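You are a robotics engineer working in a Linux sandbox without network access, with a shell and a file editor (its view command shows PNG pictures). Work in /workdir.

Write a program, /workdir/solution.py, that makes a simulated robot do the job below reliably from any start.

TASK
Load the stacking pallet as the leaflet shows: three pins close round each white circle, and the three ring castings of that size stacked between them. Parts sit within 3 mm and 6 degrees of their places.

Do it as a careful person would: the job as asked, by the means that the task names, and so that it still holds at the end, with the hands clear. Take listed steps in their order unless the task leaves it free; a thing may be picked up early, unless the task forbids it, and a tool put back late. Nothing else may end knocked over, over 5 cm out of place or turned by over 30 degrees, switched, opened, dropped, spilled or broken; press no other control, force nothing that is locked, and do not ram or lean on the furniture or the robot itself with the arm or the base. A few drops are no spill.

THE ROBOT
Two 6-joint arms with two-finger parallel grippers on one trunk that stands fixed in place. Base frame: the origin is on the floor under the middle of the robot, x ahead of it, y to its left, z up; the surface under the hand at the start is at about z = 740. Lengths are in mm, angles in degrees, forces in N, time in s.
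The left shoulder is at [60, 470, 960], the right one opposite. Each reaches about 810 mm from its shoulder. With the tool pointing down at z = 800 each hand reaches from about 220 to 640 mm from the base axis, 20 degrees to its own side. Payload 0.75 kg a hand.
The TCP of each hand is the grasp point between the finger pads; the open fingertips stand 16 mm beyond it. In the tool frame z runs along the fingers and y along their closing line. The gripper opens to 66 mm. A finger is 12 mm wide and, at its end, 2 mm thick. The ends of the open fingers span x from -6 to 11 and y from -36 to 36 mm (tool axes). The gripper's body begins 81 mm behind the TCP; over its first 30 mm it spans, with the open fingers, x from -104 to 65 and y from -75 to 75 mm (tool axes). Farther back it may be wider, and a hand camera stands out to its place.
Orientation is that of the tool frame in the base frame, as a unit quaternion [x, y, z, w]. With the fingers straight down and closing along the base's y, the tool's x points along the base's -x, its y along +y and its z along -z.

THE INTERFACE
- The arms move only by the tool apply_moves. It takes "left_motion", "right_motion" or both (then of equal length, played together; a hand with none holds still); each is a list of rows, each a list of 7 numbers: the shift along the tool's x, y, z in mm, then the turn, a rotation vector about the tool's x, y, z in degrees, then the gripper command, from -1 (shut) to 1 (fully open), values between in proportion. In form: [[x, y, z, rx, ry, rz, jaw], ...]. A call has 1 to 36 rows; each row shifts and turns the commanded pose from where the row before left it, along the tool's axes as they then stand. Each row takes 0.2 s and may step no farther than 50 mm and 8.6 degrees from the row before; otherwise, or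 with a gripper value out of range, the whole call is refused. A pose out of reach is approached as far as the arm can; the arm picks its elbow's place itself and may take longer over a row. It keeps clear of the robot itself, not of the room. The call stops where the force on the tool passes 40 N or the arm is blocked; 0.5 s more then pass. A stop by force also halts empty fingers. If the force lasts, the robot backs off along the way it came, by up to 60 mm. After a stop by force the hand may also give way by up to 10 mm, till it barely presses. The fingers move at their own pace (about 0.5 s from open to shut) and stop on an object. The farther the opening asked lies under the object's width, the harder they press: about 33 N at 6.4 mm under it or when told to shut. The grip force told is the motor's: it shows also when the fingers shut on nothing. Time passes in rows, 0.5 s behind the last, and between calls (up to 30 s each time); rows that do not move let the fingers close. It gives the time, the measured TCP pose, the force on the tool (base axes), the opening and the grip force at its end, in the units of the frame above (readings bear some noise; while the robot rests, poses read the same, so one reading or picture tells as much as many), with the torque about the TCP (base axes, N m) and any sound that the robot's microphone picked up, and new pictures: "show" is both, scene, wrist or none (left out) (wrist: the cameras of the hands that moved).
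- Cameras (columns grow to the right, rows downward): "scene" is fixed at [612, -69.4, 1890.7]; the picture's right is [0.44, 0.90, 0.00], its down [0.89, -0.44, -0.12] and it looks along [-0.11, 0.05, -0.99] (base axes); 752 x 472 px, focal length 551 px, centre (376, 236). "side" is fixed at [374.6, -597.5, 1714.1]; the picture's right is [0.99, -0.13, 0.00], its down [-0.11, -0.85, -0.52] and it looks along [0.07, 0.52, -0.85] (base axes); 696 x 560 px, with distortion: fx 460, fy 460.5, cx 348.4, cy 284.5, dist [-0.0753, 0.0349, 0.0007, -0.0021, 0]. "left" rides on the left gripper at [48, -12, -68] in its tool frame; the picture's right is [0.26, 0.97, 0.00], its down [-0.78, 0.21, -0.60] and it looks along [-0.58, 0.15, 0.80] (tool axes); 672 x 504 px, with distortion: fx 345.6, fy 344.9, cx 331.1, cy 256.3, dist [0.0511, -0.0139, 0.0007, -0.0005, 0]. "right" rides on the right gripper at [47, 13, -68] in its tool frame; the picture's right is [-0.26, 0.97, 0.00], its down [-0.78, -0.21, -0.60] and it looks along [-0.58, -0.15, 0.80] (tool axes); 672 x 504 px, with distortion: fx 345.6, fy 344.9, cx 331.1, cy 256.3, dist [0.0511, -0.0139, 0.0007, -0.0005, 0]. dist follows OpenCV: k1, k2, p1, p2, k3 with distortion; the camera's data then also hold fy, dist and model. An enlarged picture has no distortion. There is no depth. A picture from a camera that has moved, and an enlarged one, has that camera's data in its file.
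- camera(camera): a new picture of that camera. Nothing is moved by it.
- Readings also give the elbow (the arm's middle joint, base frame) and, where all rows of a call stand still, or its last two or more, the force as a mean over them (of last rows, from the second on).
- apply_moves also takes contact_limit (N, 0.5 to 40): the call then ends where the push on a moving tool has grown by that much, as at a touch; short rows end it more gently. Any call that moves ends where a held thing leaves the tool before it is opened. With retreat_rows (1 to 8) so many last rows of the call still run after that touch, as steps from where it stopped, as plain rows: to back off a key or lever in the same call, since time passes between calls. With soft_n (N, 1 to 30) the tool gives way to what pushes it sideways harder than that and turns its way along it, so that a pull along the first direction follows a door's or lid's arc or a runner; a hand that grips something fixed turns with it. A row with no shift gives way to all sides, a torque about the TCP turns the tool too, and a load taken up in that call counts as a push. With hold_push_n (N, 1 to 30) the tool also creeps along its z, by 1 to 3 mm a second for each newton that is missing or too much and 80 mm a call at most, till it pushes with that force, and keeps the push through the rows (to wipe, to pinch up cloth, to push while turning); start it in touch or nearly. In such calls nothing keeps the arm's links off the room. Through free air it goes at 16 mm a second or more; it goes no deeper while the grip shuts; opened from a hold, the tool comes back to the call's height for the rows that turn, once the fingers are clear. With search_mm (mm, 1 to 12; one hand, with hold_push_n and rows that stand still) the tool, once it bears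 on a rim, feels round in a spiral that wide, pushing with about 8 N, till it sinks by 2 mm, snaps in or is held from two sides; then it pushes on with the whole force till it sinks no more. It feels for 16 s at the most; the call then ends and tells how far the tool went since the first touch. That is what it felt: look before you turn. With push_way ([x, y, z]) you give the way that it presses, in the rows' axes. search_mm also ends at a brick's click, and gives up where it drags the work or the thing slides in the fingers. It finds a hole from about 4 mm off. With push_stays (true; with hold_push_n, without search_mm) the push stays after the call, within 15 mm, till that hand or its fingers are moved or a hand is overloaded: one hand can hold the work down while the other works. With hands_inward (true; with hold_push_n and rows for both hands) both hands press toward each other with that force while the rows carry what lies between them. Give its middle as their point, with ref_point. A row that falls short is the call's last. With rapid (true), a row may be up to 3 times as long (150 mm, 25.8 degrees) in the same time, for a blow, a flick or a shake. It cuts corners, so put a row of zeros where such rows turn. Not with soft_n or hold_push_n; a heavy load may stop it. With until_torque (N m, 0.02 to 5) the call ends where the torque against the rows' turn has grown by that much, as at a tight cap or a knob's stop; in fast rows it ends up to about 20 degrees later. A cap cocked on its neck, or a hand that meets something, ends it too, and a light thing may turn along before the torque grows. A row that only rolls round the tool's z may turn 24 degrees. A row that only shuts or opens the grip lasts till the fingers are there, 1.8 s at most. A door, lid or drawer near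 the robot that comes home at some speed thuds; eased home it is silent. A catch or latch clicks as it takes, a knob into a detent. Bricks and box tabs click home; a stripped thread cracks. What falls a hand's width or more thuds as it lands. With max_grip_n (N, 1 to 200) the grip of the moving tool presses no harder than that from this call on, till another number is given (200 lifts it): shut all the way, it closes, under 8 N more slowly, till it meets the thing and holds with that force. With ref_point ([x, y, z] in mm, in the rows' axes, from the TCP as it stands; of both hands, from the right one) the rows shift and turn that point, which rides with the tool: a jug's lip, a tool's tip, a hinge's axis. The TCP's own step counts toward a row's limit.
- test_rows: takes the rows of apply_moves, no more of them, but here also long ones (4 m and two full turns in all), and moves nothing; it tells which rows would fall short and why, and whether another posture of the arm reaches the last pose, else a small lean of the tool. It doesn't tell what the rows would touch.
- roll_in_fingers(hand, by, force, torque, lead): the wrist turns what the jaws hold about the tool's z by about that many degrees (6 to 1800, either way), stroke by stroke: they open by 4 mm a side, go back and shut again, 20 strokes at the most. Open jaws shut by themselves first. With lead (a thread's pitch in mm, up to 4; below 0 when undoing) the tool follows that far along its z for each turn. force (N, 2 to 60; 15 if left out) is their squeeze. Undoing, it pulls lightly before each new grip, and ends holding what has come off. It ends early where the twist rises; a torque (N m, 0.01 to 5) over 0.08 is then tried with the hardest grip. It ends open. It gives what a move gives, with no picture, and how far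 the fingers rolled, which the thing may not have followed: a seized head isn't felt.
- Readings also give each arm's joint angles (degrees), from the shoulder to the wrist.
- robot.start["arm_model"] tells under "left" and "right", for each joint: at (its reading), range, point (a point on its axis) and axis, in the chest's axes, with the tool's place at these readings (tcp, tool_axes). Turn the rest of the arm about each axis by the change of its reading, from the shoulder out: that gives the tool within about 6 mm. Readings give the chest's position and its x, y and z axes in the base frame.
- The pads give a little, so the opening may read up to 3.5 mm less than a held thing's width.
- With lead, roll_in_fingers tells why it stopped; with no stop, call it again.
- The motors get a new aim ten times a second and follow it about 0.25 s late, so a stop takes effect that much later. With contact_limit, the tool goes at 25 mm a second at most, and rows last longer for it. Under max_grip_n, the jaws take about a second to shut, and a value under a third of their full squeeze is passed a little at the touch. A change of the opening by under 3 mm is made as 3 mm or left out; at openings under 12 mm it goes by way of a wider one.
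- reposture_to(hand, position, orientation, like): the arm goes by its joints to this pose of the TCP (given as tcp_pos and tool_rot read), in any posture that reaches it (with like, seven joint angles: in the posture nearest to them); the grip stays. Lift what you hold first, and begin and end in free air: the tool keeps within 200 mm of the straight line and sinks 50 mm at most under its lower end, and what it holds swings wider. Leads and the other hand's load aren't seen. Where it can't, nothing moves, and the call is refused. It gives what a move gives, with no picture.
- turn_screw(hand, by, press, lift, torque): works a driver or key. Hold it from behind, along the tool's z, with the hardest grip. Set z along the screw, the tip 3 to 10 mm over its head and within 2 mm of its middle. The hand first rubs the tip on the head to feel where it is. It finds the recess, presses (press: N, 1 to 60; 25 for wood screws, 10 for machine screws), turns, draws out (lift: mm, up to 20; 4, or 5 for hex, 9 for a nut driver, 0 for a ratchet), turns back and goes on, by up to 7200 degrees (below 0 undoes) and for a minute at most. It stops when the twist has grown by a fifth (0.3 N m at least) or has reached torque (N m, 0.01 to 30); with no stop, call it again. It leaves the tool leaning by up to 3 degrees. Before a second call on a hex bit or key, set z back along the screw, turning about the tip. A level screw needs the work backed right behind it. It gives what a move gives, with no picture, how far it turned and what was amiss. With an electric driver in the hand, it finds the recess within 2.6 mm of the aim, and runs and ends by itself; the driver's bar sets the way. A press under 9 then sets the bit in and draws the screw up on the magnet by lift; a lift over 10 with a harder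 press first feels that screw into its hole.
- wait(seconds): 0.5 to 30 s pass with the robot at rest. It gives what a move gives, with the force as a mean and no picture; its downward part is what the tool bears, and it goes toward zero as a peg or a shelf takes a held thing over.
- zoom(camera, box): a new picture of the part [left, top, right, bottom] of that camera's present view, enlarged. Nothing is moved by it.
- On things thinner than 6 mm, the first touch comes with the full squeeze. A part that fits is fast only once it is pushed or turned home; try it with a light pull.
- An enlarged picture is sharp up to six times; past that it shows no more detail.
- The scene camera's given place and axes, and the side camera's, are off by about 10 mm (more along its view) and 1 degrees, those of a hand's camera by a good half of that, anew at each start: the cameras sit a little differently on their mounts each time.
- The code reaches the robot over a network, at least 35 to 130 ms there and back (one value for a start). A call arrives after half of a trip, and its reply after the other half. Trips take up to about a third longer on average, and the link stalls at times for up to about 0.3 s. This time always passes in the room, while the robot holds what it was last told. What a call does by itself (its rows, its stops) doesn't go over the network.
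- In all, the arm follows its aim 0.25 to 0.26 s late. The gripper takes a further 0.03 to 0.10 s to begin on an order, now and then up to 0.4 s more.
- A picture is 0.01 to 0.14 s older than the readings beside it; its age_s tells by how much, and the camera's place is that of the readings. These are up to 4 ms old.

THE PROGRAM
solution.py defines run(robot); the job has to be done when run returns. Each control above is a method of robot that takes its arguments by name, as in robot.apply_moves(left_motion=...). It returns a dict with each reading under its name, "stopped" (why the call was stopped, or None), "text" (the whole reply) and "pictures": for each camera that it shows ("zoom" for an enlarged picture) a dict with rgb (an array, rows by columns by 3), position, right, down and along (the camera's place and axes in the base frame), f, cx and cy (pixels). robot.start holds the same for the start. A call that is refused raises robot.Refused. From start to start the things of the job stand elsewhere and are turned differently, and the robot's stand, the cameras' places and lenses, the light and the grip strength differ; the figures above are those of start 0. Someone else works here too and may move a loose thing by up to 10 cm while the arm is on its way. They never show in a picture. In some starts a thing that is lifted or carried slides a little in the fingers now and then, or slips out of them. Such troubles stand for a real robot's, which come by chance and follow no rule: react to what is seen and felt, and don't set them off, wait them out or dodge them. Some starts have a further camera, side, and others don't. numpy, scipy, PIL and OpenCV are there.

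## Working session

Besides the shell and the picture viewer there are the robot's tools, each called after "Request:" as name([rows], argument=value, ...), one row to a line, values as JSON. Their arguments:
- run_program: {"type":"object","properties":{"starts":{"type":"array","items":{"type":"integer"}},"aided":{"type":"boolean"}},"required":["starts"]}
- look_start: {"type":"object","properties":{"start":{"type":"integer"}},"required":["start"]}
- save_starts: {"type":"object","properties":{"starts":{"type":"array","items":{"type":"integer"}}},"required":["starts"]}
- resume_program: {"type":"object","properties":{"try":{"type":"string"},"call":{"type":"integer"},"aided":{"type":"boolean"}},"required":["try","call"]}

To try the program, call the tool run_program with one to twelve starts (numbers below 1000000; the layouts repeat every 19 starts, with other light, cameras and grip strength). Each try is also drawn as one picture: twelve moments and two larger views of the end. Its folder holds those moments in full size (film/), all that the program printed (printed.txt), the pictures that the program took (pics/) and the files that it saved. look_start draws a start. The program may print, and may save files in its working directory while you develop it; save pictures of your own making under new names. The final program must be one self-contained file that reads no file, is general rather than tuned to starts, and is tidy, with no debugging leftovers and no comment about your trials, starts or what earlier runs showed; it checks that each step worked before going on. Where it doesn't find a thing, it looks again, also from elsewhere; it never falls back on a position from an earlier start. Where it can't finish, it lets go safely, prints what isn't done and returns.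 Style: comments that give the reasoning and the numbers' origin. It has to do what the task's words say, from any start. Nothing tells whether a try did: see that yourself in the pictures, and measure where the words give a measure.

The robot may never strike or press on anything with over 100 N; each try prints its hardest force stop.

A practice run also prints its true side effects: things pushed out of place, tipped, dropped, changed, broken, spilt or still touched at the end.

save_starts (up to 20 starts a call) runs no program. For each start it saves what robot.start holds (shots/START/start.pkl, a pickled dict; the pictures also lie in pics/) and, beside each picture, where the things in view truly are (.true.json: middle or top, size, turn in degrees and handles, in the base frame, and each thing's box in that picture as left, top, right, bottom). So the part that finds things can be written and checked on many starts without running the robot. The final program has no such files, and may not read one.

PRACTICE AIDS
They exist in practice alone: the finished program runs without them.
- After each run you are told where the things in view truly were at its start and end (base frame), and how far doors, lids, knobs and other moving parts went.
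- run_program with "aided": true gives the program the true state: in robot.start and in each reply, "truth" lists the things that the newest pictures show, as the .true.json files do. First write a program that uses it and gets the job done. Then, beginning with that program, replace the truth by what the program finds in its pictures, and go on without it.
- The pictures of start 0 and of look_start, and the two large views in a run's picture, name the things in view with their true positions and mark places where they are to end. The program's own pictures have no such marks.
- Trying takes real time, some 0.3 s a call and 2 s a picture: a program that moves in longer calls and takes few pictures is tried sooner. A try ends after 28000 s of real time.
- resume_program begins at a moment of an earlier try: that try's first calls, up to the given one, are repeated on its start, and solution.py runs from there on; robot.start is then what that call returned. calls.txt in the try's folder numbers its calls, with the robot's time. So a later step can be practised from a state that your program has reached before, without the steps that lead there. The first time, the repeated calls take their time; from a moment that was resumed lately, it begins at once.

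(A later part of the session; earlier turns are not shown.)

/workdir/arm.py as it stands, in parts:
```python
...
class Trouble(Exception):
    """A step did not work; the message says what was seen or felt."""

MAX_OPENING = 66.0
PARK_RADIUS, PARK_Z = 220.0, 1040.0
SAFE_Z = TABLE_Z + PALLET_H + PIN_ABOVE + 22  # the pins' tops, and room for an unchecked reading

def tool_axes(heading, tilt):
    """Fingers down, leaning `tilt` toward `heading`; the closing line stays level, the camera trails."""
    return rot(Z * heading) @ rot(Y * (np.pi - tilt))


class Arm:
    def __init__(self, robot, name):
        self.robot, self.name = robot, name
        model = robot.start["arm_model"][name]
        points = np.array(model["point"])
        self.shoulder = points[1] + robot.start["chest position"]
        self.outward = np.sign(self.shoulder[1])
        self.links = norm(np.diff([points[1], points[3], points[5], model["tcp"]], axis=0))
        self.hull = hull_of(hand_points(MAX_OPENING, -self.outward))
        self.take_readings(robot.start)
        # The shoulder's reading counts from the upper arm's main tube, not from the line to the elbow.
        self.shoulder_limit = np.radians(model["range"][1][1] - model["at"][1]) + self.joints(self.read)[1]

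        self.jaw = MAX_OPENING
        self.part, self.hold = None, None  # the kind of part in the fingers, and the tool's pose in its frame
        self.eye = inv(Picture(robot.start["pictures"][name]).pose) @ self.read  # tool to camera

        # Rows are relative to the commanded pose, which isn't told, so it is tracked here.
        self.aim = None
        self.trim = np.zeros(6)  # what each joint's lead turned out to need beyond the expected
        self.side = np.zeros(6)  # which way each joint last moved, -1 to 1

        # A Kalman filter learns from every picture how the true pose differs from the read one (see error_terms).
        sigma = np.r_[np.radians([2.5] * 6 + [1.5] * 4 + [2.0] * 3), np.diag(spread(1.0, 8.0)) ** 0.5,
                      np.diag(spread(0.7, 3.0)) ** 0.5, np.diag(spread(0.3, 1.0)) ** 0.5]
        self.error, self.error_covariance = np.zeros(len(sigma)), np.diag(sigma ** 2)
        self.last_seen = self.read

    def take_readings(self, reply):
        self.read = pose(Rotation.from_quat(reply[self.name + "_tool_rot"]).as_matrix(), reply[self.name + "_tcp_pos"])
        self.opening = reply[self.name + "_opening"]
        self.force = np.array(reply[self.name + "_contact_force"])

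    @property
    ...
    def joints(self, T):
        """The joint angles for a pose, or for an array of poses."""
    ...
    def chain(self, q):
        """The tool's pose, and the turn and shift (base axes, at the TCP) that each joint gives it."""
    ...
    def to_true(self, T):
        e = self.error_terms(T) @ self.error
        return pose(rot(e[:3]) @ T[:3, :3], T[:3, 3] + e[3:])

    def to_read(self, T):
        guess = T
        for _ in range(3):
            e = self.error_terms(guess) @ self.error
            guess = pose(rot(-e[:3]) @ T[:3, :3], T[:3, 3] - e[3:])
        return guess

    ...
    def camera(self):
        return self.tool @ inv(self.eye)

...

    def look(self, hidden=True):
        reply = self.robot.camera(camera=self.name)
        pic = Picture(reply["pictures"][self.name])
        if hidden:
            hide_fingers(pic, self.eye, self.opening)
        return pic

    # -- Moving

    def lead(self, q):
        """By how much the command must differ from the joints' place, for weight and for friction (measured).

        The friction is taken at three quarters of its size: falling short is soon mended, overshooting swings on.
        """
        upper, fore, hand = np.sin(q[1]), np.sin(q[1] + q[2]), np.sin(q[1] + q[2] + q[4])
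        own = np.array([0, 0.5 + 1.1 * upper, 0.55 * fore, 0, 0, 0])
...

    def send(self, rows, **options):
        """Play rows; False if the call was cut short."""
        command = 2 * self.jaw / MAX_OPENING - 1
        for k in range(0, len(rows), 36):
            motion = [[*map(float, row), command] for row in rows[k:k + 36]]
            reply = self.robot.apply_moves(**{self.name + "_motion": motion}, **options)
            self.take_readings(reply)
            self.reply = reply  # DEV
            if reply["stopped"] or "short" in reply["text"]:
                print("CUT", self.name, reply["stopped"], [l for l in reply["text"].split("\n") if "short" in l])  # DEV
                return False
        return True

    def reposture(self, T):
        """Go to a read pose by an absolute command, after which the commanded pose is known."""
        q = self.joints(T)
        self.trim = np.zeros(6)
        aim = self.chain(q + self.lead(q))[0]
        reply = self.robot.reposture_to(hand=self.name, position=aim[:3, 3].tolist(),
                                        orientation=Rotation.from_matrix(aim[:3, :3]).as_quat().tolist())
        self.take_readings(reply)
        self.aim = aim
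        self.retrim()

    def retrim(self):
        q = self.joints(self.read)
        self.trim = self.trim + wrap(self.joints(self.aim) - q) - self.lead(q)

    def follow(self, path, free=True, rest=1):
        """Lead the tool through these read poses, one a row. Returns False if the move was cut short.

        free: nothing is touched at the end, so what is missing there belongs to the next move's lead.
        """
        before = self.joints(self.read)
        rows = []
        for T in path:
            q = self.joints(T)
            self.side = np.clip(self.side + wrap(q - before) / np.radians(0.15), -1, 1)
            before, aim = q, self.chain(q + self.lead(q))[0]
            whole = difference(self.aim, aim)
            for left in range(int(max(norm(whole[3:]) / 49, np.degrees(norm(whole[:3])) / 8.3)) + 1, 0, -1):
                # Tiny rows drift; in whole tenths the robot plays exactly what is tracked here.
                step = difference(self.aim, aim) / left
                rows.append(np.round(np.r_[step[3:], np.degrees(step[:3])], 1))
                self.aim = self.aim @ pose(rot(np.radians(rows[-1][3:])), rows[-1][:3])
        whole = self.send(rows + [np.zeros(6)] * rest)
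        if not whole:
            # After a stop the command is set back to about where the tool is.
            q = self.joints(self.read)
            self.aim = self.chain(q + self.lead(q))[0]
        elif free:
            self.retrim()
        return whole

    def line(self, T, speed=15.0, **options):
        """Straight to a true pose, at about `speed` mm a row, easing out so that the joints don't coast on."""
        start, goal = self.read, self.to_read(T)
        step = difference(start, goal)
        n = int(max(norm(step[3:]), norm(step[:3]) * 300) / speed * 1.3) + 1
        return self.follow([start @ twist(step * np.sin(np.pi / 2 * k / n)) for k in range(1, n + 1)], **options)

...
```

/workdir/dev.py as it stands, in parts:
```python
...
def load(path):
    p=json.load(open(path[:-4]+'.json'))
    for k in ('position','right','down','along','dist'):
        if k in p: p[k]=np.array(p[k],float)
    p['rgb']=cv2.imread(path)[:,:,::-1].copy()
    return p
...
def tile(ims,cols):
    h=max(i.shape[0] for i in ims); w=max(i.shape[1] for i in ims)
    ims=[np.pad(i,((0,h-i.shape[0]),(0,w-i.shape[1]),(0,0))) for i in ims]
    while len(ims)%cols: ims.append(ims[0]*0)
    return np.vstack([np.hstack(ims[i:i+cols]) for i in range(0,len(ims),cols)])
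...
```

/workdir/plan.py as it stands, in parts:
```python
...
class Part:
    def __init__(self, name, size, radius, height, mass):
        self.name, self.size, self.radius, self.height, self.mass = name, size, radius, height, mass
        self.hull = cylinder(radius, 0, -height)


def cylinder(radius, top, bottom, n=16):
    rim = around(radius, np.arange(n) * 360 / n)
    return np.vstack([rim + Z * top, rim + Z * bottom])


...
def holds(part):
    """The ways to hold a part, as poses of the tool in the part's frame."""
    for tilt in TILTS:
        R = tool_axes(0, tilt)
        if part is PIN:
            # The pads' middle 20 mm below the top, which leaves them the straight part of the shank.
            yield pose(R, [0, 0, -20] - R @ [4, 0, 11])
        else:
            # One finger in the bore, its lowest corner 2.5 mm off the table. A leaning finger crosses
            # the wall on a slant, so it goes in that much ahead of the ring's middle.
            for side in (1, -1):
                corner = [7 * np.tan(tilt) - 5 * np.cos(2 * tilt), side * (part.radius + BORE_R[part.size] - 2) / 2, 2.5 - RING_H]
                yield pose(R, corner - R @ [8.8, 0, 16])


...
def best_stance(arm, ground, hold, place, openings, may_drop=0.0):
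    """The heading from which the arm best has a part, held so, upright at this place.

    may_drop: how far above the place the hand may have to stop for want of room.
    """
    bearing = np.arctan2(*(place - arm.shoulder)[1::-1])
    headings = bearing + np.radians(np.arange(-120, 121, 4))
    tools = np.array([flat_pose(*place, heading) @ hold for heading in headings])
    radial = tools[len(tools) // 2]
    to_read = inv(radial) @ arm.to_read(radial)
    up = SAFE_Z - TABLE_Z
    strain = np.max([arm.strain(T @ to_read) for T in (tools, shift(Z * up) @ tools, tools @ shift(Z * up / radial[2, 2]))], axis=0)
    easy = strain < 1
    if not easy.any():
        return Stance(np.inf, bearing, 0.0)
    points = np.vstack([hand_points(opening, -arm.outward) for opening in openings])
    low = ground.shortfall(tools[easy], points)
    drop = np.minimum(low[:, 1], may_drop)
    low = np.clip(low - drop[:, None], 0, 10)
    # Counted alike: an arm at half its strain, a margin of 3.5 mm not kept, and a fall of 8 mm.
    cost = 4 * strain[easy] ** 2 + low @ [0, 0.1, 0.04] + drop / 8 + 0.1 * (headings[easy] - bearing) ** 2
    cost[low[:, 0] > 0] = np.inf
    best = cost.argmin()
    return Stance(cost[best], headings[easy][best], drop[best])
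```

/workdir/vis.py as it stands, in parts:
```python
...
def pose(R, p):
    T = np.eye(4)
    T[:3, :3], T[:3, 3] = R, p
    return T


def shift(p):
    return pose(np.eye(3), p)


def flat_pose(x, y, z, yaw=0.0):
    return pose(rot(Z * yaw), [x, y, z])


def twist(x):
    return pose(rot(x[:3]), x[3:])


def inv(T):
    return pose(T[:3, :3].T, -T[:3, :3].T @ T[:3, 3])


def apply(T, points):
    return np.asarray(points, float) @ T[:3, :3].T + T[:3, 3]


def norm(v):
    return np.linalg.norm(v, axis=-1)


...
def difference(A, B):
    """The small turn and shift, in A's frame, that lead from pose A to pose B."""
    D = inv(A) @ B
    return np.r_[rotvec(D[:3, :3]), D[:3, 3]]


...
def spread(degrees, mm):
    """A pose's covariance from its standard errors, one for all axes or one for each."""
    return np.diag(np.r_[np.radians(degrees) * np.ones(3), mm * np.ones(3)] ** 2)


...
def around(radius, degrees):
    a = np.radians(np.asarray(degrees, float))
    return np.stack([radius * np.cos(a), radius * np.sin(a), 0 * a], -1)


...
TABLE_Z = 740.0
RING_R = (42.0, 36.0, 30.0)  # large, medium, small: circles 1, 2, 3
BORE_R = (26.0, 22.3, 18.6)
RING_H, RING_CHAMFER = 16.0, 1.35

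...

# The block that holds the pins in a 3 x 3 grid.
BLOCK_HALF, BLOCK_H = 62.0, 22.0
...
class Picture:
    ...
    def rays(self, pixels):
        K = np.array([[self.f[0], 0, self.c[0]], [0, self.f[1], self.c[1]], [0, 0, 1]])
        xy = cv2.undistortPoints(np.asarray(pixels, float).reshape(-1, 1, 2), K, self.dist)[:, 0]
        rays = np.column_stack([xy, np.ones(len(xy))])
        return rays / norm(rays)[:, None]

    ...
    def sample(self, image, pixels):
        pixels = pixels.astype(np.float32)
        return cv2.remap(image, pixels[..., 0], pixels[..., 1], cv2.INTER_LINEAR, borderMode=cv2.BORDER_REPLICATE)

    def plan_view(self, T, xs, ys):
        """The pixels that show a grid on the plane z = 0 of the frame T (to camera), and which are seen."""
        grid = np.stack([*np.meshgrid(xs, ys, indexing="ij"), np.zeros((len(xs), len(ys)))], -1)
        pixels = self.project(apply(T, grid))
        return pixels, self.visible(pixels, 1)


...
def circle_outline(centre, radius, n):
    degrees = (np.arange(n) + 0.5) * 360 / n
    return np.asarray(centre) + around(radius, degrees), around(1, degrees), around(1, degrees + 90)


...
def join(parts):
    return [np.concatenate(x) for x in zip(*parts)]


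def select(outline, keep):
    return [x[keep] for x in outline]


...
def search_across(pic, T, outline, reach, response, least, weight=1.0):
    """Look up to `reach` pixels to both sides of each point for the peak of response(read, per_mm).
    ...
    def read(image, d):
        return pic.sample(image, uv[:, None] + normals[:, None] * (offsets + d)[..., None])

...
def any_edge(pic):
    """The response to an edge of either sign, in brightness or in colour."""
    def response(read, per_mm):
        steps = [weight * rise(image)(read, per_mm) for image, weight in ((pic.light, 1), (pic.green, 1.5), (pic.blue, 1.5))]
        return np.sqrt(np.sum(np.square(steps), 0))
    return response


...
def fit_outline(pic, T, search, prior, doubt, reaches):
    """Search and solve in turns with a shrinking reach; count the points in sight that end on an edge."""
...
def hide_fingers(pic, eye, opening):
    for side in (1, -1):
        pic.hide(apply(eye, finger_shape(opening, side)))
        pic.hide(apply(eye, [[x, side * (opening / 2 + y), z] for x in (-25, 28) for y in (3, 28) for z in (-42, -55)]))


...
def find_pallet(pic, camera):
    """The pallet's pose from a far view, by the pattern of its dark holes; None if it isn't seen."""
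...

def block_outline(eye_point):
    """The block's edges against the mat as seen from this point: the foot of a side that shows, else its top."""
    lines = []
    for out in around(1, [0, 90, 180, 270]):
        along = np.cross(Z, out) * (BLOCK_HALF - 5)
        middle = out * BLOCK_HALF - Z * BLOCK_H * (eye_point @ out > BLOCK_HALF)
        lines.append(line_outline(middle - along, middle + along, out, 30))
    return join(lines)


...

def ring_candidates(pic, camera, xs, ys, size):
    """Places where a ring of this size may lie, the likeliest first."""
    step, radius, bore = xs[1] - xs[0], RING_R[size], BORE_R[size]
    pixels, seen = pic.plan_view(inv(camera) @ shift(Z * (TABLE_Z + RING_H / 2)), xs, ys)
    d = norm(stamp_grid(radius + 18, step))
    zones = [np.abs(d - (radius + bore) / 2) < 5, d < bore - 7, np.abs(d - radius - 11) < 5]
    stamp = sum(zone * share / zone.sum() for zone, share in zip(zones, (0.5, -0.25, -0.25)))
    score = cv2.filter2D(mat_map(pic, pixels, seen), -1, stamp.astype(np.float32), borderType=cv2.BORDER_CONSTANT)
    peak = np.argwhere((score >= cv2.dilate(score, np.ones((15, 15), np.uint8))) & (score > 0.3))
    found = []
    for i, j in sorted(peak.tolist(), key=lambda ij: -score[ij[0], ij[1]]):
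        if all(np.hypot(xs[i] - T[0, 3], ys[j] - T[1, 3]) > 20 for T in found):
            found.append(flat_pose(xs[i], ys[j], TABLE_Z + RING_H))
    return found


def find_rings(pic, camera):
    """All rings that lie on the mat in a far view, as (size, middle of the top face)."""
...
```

View /workdir/v/a.png

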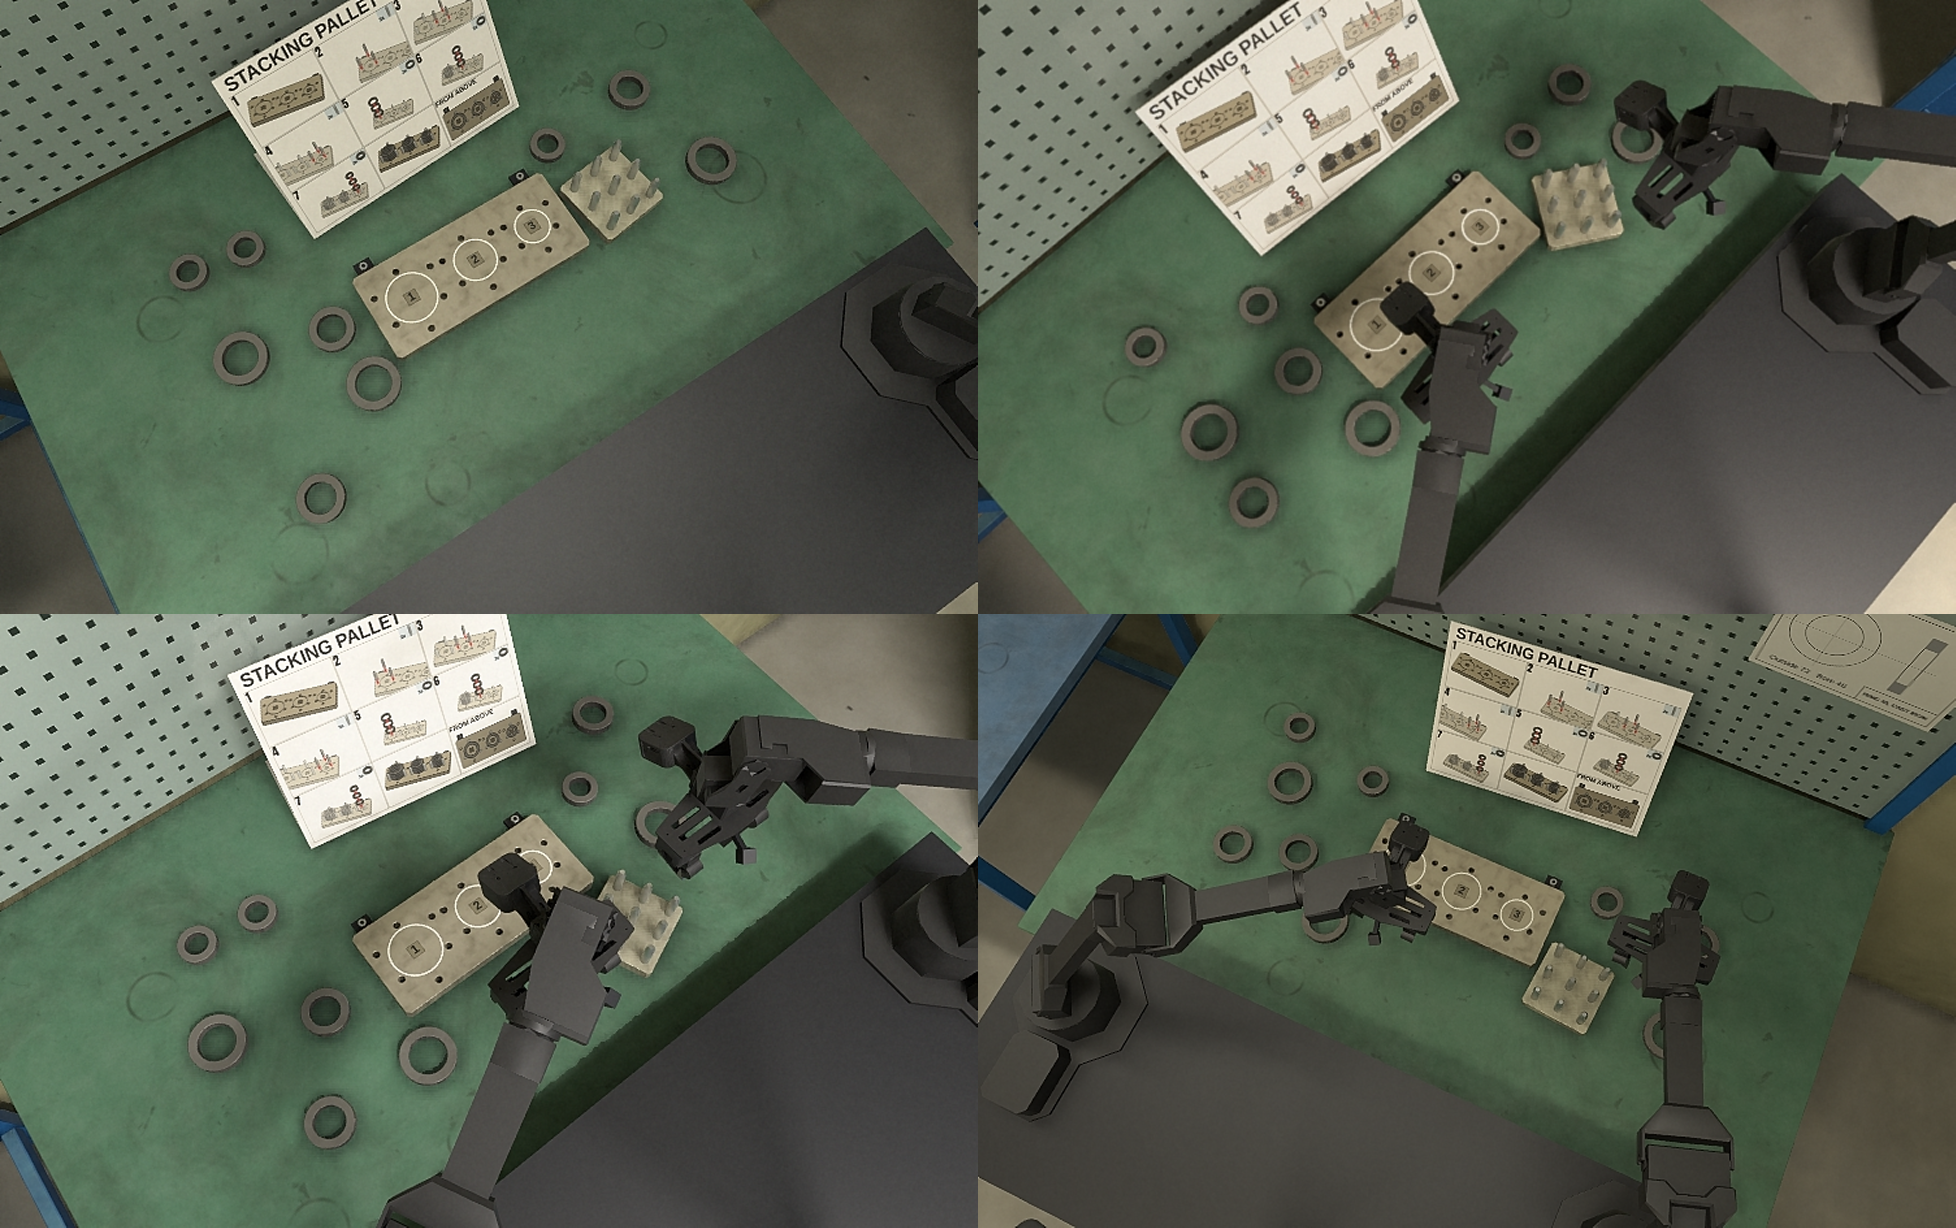

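```bash
cd /workdir && cat > t8.py <<'E'
from dev import *
from vis import *
import os
def corners(p):
    m=(p.rgb.min(2)>0.72*np.percentile(p.rgb.min(2),99.5)).astype(np.uint8)
    m=cv2.morphologyEx(m,cv2.MORPH_CLOSE,np.ones((5,5),np.uint8))
    cs=sorted(cv2.findContours(m,cv2.RETR_EXTERNAL,cv2.CHAIN_APPROX_NONE)[0],key=cv2.contourArea)
    h=cv2.convexHull(cs[-1]); return cv2.approxPolyDP(h,6,True)[:,0].astype(float)
def onplane(p,uv,z):
    r=p.rays(uv)@p.pose[:3,:3].T; o=p.pose[:3,3]
    return o+r*((z-o[2])/r[:,2])[:,None]
for i in range(19):
    s=Picture(load(f'shots/{i}/pics/000_scene.png')); c=corners(s); P=onplane(s,c,745); k=np.argsort(P[:,0])
    line=f'{i} {P[k[:2],:2].round().tolist()}'
    if os.path.exists(f'shots/{i}/pics/000_side.png'):
        d=Picture(load(f'shots/{i}/pics/000_side.png')); e=corners(d)
        for a in c:
            for b in e:
                u=s.pose[:3,:3]@s.rays(a)[0]; v=d.pose[:3,:3]@d.rays(b)[0]
                t=np.linalg.lstsq(np.c_[u,-v],d.pose[:3,3]-s.pose[:3,3],rcond=None)[0]
                A,B=s.pose[:3,3]+t[0]*u,d.pose[:3,3]+t[1]*v
                if norm(A-B)<35 and 700<A[2]<1050: line+=f' {((A+B)/2).round()}'
    print(line)
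E
python3 t8.py; python3 - <<'E'
import cv2
from dev import *
cv2.imwrite('v/a.png',tile([cv2.resize(cv2.imread('shots/0/pics/000_side.png'),None,fx=1.3,fy=1.3),cv2.resize(cv2.imread('shots/16/pics/000_scene.png')[:130,560:],None,fx=4,fy=4,interpolation=cv2.INTER_CUBIC)],2))
E
```

```text
0 [[685.0, 119.0], [769.0, -276.0]] [817. 164. 989.] [ 766. -277.  726.] [672. 127. 732.]
1 [[733.0, 198.0], [763.0, -225.0]] [ 752. -229.  741.] [719. 194. 747.] [ 866.  205. 1007.]
2 [[705.0, -209.0], [757.0, 207.0]] [ 704. -213.  727.] [750. 205. 733.]
3 [[734.0, 99.0], [735.0, -327.0]] [ 883. -325.  944.] [931.  98. 931.]
4 [[714.0, 204.0], [722.0, -213.0]] [887. 213. 955.]
5 [[752.0, -97.0], [757.0, 317.0]] [ 906.  -92. 1016.] [755. -86. 772.] [753. 320. 776.] [ 904.  317. 1019.]
6 [[754.0, -292.0], [767.0, 126.0]] [ 751. -296.  739.] [766. 124. 740.] [ 913.  122. 1002.]
7 [[737.0, -308.0], [763.0, 113.0]] [ 745. -328.  703.] [765. 108. 717.] [911.  99. 990.]
8 [[710.0, -266.0], [713.0, 149.0]] [ 861. -273.  994.] [ 713. -272.  735.] [719. 144. 730.] [863. 145. 987.]
9 [[665.0, -189.0], [684.0, 233.0]] [ 659. -198.  726.] [664. 227. 753.] [ 778.  221. 1008.]
10 [[759.0, -145.0], [777.0, 271.0]] [ 916. -169.  990.] [ 761. -153.  729.] [777. 269. 732.] [929. 259. 996.]
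11 [[700.0, -281.0], [766.0, 126.0]] [ 726. -300.  709.] [787. 123. 718.] [935.  98. 985.]
12 [[709.0, 122.0], [721.0, -298.0]] [ 697. -282.  787.] [693. 124. 778.] [ 838.  131. 1027.]
13 [[771.0, -235.0], [771.0, 191.0]] [ 753. -227.  763.] [758. 192. 751.] [ 884.  187. 1010.]
14 [[783.0, -178.0], [792.0, 248.0]] [ 937. -197.  980.] [ 788. -196.  706.] [800. 238. 704.] [947. 238. 981.]
15 [[705.0, 224.0], [756.0, -197.0]] [ 919. -189. 1001.] [ 768. -202.  740.] [720. 221. 738.]
16 [[714.0, 166.0], [752.0, -243.0]] [853. 171. 999.] [ 883. -237. 1006.] [ 730. -240.  797.] [699. 156. 747.]
17 [[769.0, 151.0], [786.0, -261.0]] [ 889. -247. 1001.] [ 771. -251.  752.] [ 898.  160. 1015.] [ 957. -213.  971.]
18 [[785.0, -233.0], [791.0, 193.0]] [776. 186. 741.] [ 913.  189. 1018.]
```

View /workdir/v/a.png

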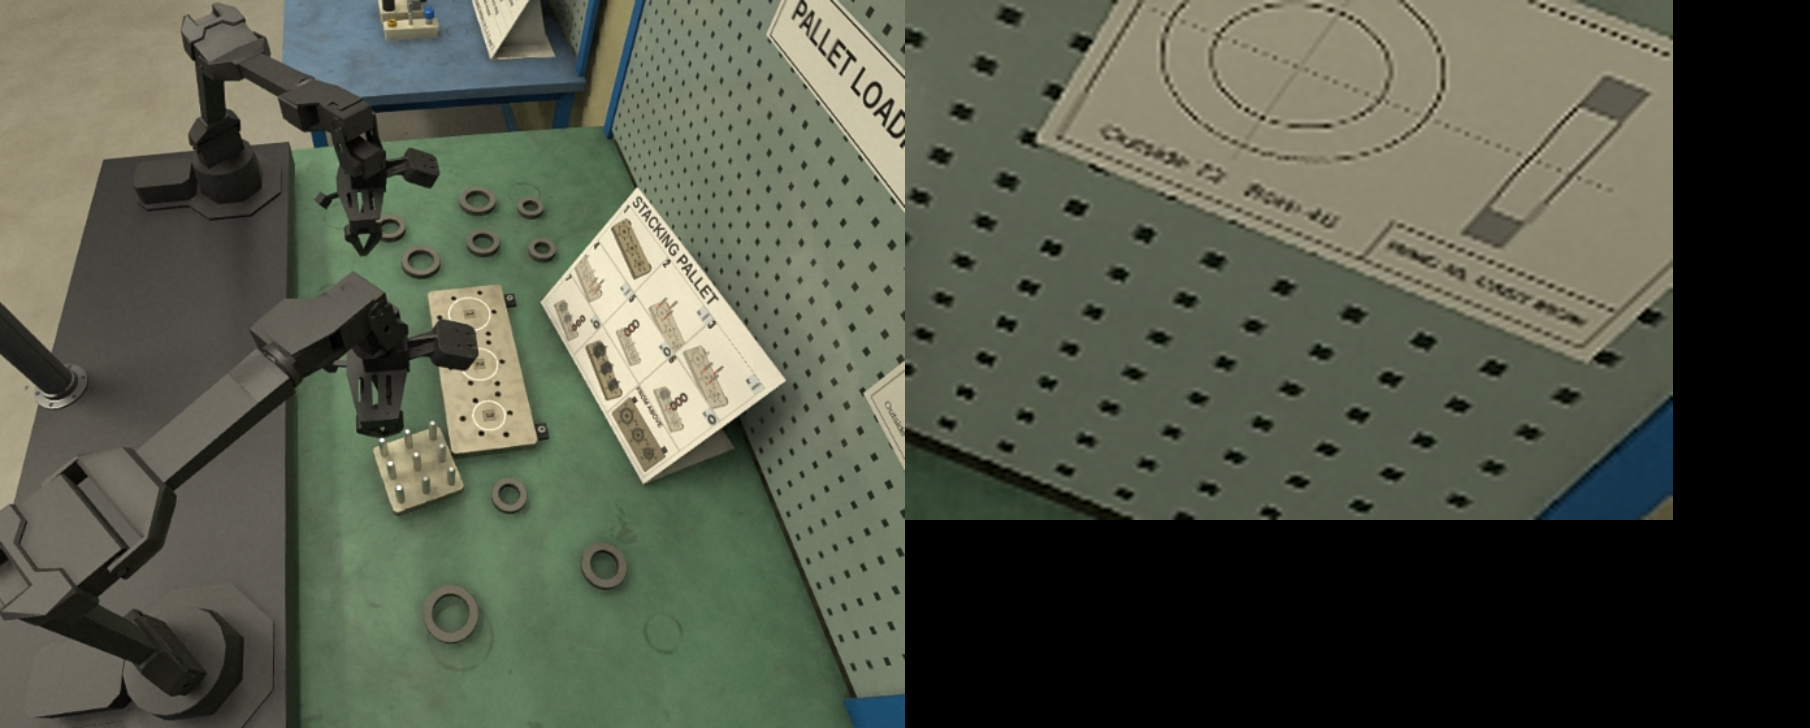

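```bash
cd /workdir && cat > t8.py <<'E'
from dev import *
from vis import *
import os
for i in (0,1,3,5,7,9,12,16):
  for cam in ('scene','side'):
    f=f'shots/{i}/pics/000_{cam}.png'
    if not os.path.exists(f): continue
    s=Picture(load(f)); xs,ys=np.arange(50,400,2.),np.arange(-200,201,50.)
    px,seen=s.plan_view(inv(s.pose)@shift(Z*740),xs,ys); g=s.sample(s.green,px)
    e=[xs[np.argmax(g[:,j]>g[:20,j].mean()+0.15)] for j in range(len(ys))]
    st=pickle.load(open(f'shots/{i}/start.pkl','rb'))
    print(i,cam,s.pose[:3,3].round(),e,np.round(st['chest position']),np.round(st['arm_model']['left']['point'][:2]).tolist())
E
python3 t8.py
```

```text
0 scene [ 612.  -69. 1891.] [np.float64(182.0), np.float64(172.0), np.float64(174.0), np.float64(186.0), np.float64(186.0), np.float64(184.0), np.float64(174.0), np.float64(396.0), np.float64(282.0)] [ -0.   0. 960.] [[60.0, 470.0, -48.0], [60.0, 470.0, 0.0]]
0 side [ 375. -598. 1714.] [np.float64(154.0), np.float64(146.0), np.float64(154.0), np.float64(156.0), np.float64(164.0), np.float64(242.0), np.float64(376.0), np.float64(364.0), np.float64(336.0)] [ -0.   0. 960.] [[60.0, 470.0, -48.0], [60.0, 470.0, 0.0]]
1 scene [ 167.  213. 1853.] [np.float64(206.0), np.float64(206.0), np.float64(206.0), np.float64(206.0), np.float64(206.0), np.float64(208.0), np.float64(206.0), np.float64(206.0), np.float64(206.0)] [ -0.  -0. 960.] [[60.0, 470.0, -48.0], [60.0, 470.0, 0.0]]
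1 side [  97.  745. 1458.] [np.float64(218.0), np.float64(206.0), np.float64(196.0), np.float64(196.0), np.float64(196.0), np.float64(196.0), np.float64(196.0), np.float64(196.0), np.float64(196.0)] [ -0.  -0. 960.] [[60.0, 470.0, -48.0], [60.0, 470.0, 0.0]]
3 scene [ 204.  114. 1853.] [np.float64(168.0), np.float64(170.0), np.float64(170.0), np.float64(170.0), np.float64(168.0), np.float64(170.0), np.float64(244.0), np.float64(224.0), np.float64(202.0)] [ -0.  -0. 960.] [[60.0, 470.0, -48.0], [60.0, 470.0, 0.0]]
3 side [-381.  824. 2139.] [np.float64(190.0), np.float64(190.0), np.float64(190.0), np.float64(190.0), np.float64(190.0), np.float64(192.0), np.float64(190.0), np.float64(192.0), np.float64(192.0)] [ -0.  -0. 960.] [[60.0, 470.0, -48.0], [60.0, 470.0, 0.0]]
5 scene [ 152.  359. 2202.] [np.float64(144.0), np.float64(144.0), np.float64(146.0), np.float64(146.0), np.float64(146.0), np.float64(148.0), np.float64(148.0), np.float64(148.0), np.float64(210.0)] [  0.  -0. 960.] [[60.0, 470.0, -48.0], [60.0, 470.0, 0.0]]
5 side [ 279.  904. 1413.] [np.float64(172.0), np.float64(174.0), np.float64(174.0), np.float64(174.0), np.float64(174.0), np.float64(176.0), np.float64(176.0), np.float64(176.0), np.float64(158.0)] [  0.  -0. 960.] [[60.0, 470.0, -48.0], [60.0, 470.0, 0.0]]
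7 scene [ 287.  114. 1850.] [np.float64(198.0), np.float64(196.0), np.float64(196.0), np.float64(196.0), np.float64(198.0), np.float64(196.0), np.float64(196.0), np.float64(194.0), np.float64(196.0)] [ -0.  -0. 960.] [[60.0, 470.0, -48.0], [60.0, 470.0, 0.0]]
7 side [ -56.  694. 1861.] [np.float64(196.0), np.float64(196.0), np.float64(196.0), np.float64(196.0), np.float64(196.0), np.float64(196.0), np.float64(196.0), np.float64(194.0), np.float64(260.0)] [ -0.  -0. 960.] [[60.0, 470.0, -48.0], [60.0, 470.0, 0.0]]
9 scene [ 146.  104. 1880.] [np.float64(190.0), np.float64(190.0), np.float64(190.0), np.float64(188.0), np.float64(188.0), np.float64(188.0), np.float64(186.0), np.float64(186.0), np.float64(186.0)] [ -0.   0. 960.] [[60.0, 470.0, -48.0], [60.0, 470.0, 0.0]]
9 side [-345. 1049. 2111.] [np.float64(200.0), np.float64(202.0), np.float64(202.0), np.float64(202.0), np.float64(202.0), np.float64(202.0), np.float64(204.0), np.float64(202.0), np.float64(272.0)] [ -0.   0. 960.] [[60.0, 470.0, -48.0], [60.0, 470.0, 0.0]]
12 scene [  90.  212. 2184.] [np.float64(198.0), np.float64(196.0), np.float64(198.0), np.float64(198.0), np.float64(196.0), np.float64(196.0), np.float64(194.0), np.float64(194.0), np.float64(194.0)] [ -0.  -0. 960.] [[60.0, 470.0, -48.0], [60.0, 470.0, 0.0]]
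12 side [ 283. -673. 1593.] [np.float64(176.0), np.float64(180.0), np.float64(200.0), np.float64(220.0), np.float64(360.0), np.float64(50.0), np.float64(176.0), np.float64(176.0), np.float64(176.0)] [ -0.  -0. 960.] [[60.0, 470.0, -48.0], [60.0, 470.0, 0.0]]
16 scene [  49. -217. 2178.] [np.float64(188.0), np.float64(186.0), np.float64(188.0), np.float64(188.0), np.float64(188.0), np.float64(188.0), np.float64(188.0), np.float64(188.0), np.float64(188.0)] [  0.  -0. 960.] [[60.0, 470.0, -48.0], [60.0, 470.0, 0.0]]
16 side [-608. 1031. 1810.] [np.float64(226.0), np.float64(226.0), np.float64(226.0), np.float64(224.0), np.float64(224.0), np.float64(224.0), np.float64(224.0), np.float64(224.0), np.float64(224.0)] [  0.  -0. 960.] [[60.0, 470.0, -48.0], [60.0, 470.0, 0.0]]
```

```bash
cd /workdir && python3 - <<'E'
s=open('vis.py').read()
s=s.replace("BORE_R = (26.0, 22.3, 18.6)","BORE_R = (27.0, 23.0, 19.0)").replace("16.0, 1.35","16.0, 1.15")
a=s.index("def ring_candidates")
s=s[:a]+'''def ring_rims(size, eye_point, n=48):
    """The lower edges of a ring's top chamfers, outside and in the bore; they show on a stack, too."""
    outer, inner = circle_outline(-Z * RING_CHAMFER, RING_R[size], n), circle_outline(-Z * RING_CHAMFER, BORE_R[size], n)
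    return join([outer, select(inner, np.sum((eye_point - inner[0]) * inner[1], 1) < 0)])


def find_stacked_ring(pic, prior, size):
    """The pose (to camera) of a stack's top ring, near where it should be."""
    outline = ring_rims(size, inv(prior)[:3, 3])
    return fit_outline(pic, prior, lambda T, reach: search_across(pic, T, outline, reach, any_edge(pic), 0.03),
                       prior, spread(np.array([2, 2, 0.1]), np.array([1.5, 1.5, 1.5])), (8, 5, 3, 2.5))


'''+s[a:]
a=s.index("def block_outline")
s=s[:a]+'''def find_leaflet(pic, camera):
    """The middle of the foot of the leaflet's stand, with x away from the robot; None if it isn't seen."""
    step = 4.0
    xs, ys = np.arange(560, 1000, step), np.arange(-500, 500, step)
    pixels, seen = pic.plan_view(inv(camera) @ shift(Z * TABLE_Z), xs, ys)
    pale = pic.sample(pic.rgb.min(2), pixels) * seen
    white = cv2.morphologyEx((pale > 0.75 * np.percentile(pale, 99)).astype(np.uint8), cv2.MORPH_CLOSE, np.ones((3, 3), np.uint8))
    white = cv2.morphologyEx(white, cv2.MORPH_OPEN, np.ones((2, 2), np.uint8))
    for contour in sorted(cv2.findContours(white, cv2.RETR_EXTERNAL, cv2.CHAIN_APPROX_NONE)[0], key=cv2.contourArea)[-1:]:
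        corners = cv2.approxPolyDP(cv2.convexHull(contour), 3, True)[:, 0, ::-1] * step + [xs[0], ys[0]]
        sides = [(a, b) for a, b in zip(corners, np.roll(corners, 1, 0)) if abs(b[1] - a[1]) > 300]
        for a, b in sorted(sides, key=lambda side: side[0][0] + side[1][0])[:1]:
            return flat_pose(*(a + b) / 2, TABLE_Z, -np.arctan((b[0] - a[0]) / (b[1] - a[1])))
    return None


'''+s[a:]
s=s.replace("# The block that holds the pins","# The leaflet is A3 and leans back on a stand.\nLEAFLET_HALF, LEAFLET_SLOPE = 212.0, np.radians(60)\n\n# The block that holds the pins")
open('vis.py','w').write(s)
E
cat > t8.py <<'E'
from dev import *
from vis import *
for i in range(19):
    s=Picture(load(f'shots/{i}/pics/000_scene.png')); L=find_leaflet(s,s.pose); P=find_pallet(s,s.pose)
    r=find_rings(s,s.pose)
    print(i,None if L is None else apply(L,[[0,212,0],[0,-212,0]])[:,:2].round().tolist(), None if P is None else P[:2,3], np.bincount([k for k,_ in r],minlength=3))
E
python3 t8.py
```

```text
0 [[690.0, 135.0], [778.0, -279.0]] [532. -14.] [3 3 2]
1 [[740.0, 199.0], [772.0, -223.0]] [548.  -4.] [2 3 3]
2 [[764.0, 212.0], [712.0, -208.0]] [526.   0.] [2 3 3]
3 [[740.0, 104.0], [740.0, -320.0]] [ 516. -126.] [2 3 3]
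4 [[720.0, 212.0], [728.0, -212.0]] [508.  12.] [2 3 3]
5 [[764.0, 324.0], [760.0, -100.0]] [534.  66.] [2 3 3]
6 [[776.0, 130.0], [764.0, -294.0]] [524.  -6.] [2 3 3]
7 [[772.0, 118.0], [744.0, -306.0]] [542. -58.] [2 3 3]
8 [[716.0, 156.0], [716.0, -268.0]] [510.  -4.] [2 3 3]
9 [[692.0, 238.0], [672.0, -186.0]] [528.  10.] [3 2 3]
10 [[784.0, 274.0], [768.0, -150.0]] [526.  44.] [2 3 3]
11 [[773.0, 132.0], [711.0, -288.0]] [512. -18.] [2 3 3]
12 [[716.0, 126.0], [728.0, -298.0]] [528. -34.] [2 2 3]
13 [[780.0, 196.0], [776.0, -228.0]] [536. -14.] [1 2 3]
14 [[796.0, 248.0], [792.0, -176.0]] [558. -24.] [2 3 3]
15 [[712.0, 229.0], [760.0, -193.0]] [504.  18.] [2 3 3]
16 [[723.0, 179.0], [761.0, -243.0]] [514.   4.] [1 2 3]
17 [[776.0, 158.0], [792.0, -266.0]] [532. -16.] [2 3 3]
18 [[796.0, 196.0], [792.0, -228.0]] [534.  -6.] [3 2 3]
```

```bash
cd /workdir && python3 - <<'E'
s=open('arm.py').read()
s=s.replace('''        self.eye = inv(Picture''','''        self.leaflet = None
        self.eye = inv(Picture''')
s=s.replace('''        self.force = np.array(reply[self.name + "_contact_force"])
''','''        self.angles = reply[self.name + "_joint angles"]
        self.force = np.array(reply[self.name + "_contact_force"])  # DEV
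''')
a=s.index("    def look(self"); b=s.index("    # -- Moving")
s=s[:a]+'''    def look(self):
        pic = Picture(self.robot.camera(camera=self.name)["pictures"][self.name])
        # The pads give, so round a part the fingers stand a little wider than they read.
        hide_fingers(pic, self.eye, self.opening + 2 * (self.part is not None))
        return pic

'''+s[b:]
a=s.index("    def send(self"); b=s.index("    def retrim")
s=s[:a]+'''    def send(self, rows):
        """Play rows; False if the call was cut short."""
        command = 2 * self.jaw / MAX_OPENING - 1
        for k in range(0, len(rows), 36):
            motion = [[*map(float, row), command] for row in rows[k:k + 36]]
            reply = self.robot.apply_moves(**{self.name + "_motion": motion})
            self.take_readings(reply)
            self.reply = reply  # DEV
            if reply["stopped"] or "short" in reply["text"]:  # DEV
                print("CUT", self.name, reply["stopped"], [l for l in reply["text"].split("\\n") if "short" in l], self.opening, self.read[:3, 3])  # DEV
            if self.part is not None and self.opening < EMPTY_OPENING:
                lost, self.part, self.aim = self.part, None, None
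                raise Trouble("the %s slipped out of the %s hand" % (lost.name, self.name))
            if reply["stopped"] or "short" in reply["text"]:
                return False
        return True

    def take_command(self):
        """Give an absolute command, a little above where the tool is; after it the commanded pose is known."""
        q = self.joints(shift(Z * 3) @ self.read)
        self.trim = np.zeros(6)
        self.aim = self.chain(q + self.lead(q))[0]
        self.take_readings(self.robot.reposture_to(hand=self.name, position=self.aim[:3, 3].tolist(), like=list(self.angles),
                                                   orientation=Rotation.from_matrix(self.aim[:3, :3]).as_quat().tolist()))
        self.retrim()

'''+s[b:]
s=s.replace('''        before = self.joints(self.read)
        rows = []
''','''        before = self.joints(self.read)
        if self.aim is None:
            # After a stop the command is set back to about where the tool is.
            self.aim, self.in_step = self.chain(before + self.lead(before))[0], False
        rows = []
''')
s=s.replace('''        if not whole:
            # After a stop the command is set back to about where the tool is.
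            q = self.joints(self.read)
            self.aim = self.chain(q + self.lead(q))[0]
        elif free:
            self.retrim()
        return whole
''','''        if not whole:
            self.aim = None
            raise Trouble("the %s arm was stopped on its way" % self.name)
        if free:
            self.retrim()
''')
s=s.replace('''one a row. Returns False if the move was cut short.''','''one a row.''')
s=s.replace("def follow(self, path, free=True, rest=1):","def follow(self, path, free=True):").replace("whole = self.send(rows + [np.zeros(6)] * rest)","whole = self.send(rows + [np.zeros(6)])")
s=s.replace("        self.aim = None\n        self.trim =","        self.aim, self.in_step = None, False\n        self.trim =")
s=s.replace('''        self.retrim()

    def retrim''','''        self.in_step = True
        self.retrim()

    def retrim''')
a=s.index("    def line(self")
s=s[:a]+'''    def line(self, T, speed=15.0, free=True):
        """Straight to a true pose, at about `speed` mm a row, easing out so that the joints don't coast on."""
        start, goal = self.read, self.to_read(T)
        step = difference(start, goal)
        n = int(max(norm(step[3:]), norm(step[:3]) * 300) / speed * 1.3) + 1
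        self.follow([start @ twist(step * np.sin(np.pi / 2 * k / n)) for k in range(1, n + 1)], free)

    def offset(self, T, point):
        """How far a point of the tool is from where it would be at T (base axes)."""
        return apply(self.tool, point) - apply(T, point)

    def settle(self, T, point, within, speed, tries=4):
        """Go to a true pose in free air and correct until the point is `within` mm of its place across."""
        for _ in range(tries):
            self.line(T, speed)
            d = self.offset(T, point)
            if norm(d[:2]) < within and abs(d[2]) < 3 and norm(difference(self.tool, T)[:3]) < np.radians(1.2):
                break

    def grip(self, opening):
        self.jaw = opening
        self.send([np.zeros(6)])

    def outer_points(self, T):
        """The corners of the hand and of what it holds, for a pose or an array of poses."""
        points = self.hull if self.part is None else np.vstack([self.hull, apply(inv(self.hold), self.part.hull)])
        return points @ T[..., :3, :3].swapaxes(-1, -2) + T[..., None, :3, 3]

    def lowest(self, T):
        return self.outer_points(T)[:, 2].min()

    def into_leaflet(self, T):
        """How far the hand would have to draw back to keep 20 mm from the leaflet."""
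        if self.leaflet is None:
            return np.zeros(T.shape[:-2])
        x, y, z = np.moveaxis(apply(inv(self.leaflet), self.outer_points(T)), -1, 0)
        return np.max(x + 20 - z / np.tan(LEAFLET_SLOPE) - 3 * np.maximum(abs(y) - LEAFLET_HALF - 20, 0), axis=-1, initial=0)

    def raised(self, T):
        return shift(Z * max(SAFE_Z - self.lowest(T), 0)) @ T

    def backed(self, T):
        """Drawn back along the fingers to above the pins, so that the camera has the place in view."""
        return T @ shift(Z * max(SAFE_Z - self.lowest(T), 0) / T[2, 2])

    def travel(self, T):
        """To a true pose: straight up to above the pins, over by the joints, and straight down."""
        if not self.in_step:
            if self.lowest(self.tool) < SAFE_Z - 10:
                self.line(self.raised(self.tool))
            self.take_command()
        corners = [self.read] + [self.to_read(U) for U in (self.raised(self.tool), self.raised(T), T)]
        floor = min(self.lowest(corners[1]), self.lowest(corners[2]))
        path = []
        for leg, (A, B) in enumerate(zip(corners, corners[1:])):
            a, b, step = self.joints(A), self.joints(B), difference(A, B)
            rows = max(norm(step[3:]) / 30, np.degrees(np.abs(b - a).max()) / 5)
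            n = int(rows * 1.3) + 2 if rows > 0.05 else 0
            for share in (1 - np.cos(np.pi * np.arange(1, n + 1) / max(n, 1))) / 2:
                if leg == 1:
                    U = self.chain(a + (b - a) * share)[0]
                    U = shift(Z * max(floor - self.lowest(U), 0)) @ U
                    path.append(shift(-X * min(self.into_leaflet(U), norm(step[3:]) * min(share, 1 - share))) @ U)
                else:
                    path.append(A @ twist(step * share))
        if path:
            self.follow(path)

    def park(self):
        """Folded and swung 60 degrees outward: clear of the other arm, and of the scene camera's view of the mat."""
        bearing = self.outward * 60
        place = self.shoulder * [1, 1, 0] + around(PARK_RADIUS, bearing) + Z * PARK_Z
        if norm(self.read[:3, 3] - place) > 30:
            self.travel(self.to_true(pose(tool_axes(np.radians(bearing), 0), place)))
'''
s=s.replace("MAX_OPENING = 66.0\n","MAX_OPENING = 66.0\nEMPTY_OPENING = 5.0  # the thinnest thing held, a small ring's wall, reads about 10\n")
s=s.replace('''            self.aim = None
            raise Trouble("the %s arm was stopped''','''            self.aim, self.in_step = None, False
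            raise Trouble("the %s arm was stopped''')
s=s.replace("lost, self.part, self.aim = self.part, None, None","lost, self.part, self.aim, self.in_step = self.part, None, None, False")
s=s.replace("self.aim, self.in_step = self.chain(before + self.lead(before))[0], False","self.aim = self.chain(before + self.lead(before))[0]")
open('arm.py','w').write(s)

s=open('plan.py').read()
s=s.replace("    easy = strain < 1\n","    easy = (strain < 1) & (arm.into_leaflet(tools) == 0)\n")
s=s.replace("its lowest corner 2.5 mm off the table","its lowest corner just off the table").replace("(part.radius + BORE_R[part.size] - 2) / 2, 2.5 - RING_H]","(part.radius + BORE_R[part.size]) / 2, 0.5 - RING_H]")
s=s.replace('''        self.hull = cylinder(radius, 0, -height)
''','''        self.width = 2 * radius if size is None else radius - BORE_R[size]  # between the fingers
        self.hull = cylinder(radius, 0, -height)
''')
open('plan.py','w').write(s)
E
grep -n "joint" <(python3 -c "
import pickle;s=pickle.load(open('/workdir/shots/0/start.pkl','rb'));print(*[(k,type(v)) for k,v in s.items()],sep='\n')"); python3 -c "
import pickle;s=pickle.load(open('/workdir/shots/0/start.pkl','rb'));print(s['left_joint angles'],s['pictures'].keys())"
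```

```text
10:('left_joint angles', <class 'list'>)
18:('right_joint angles', <class 'list'>)
[53.6, 25.5, 0.0, 58.5, 0.0, 97.4, 53.4] dict_keys(['scene', 'right', 'left', 'side'])
```

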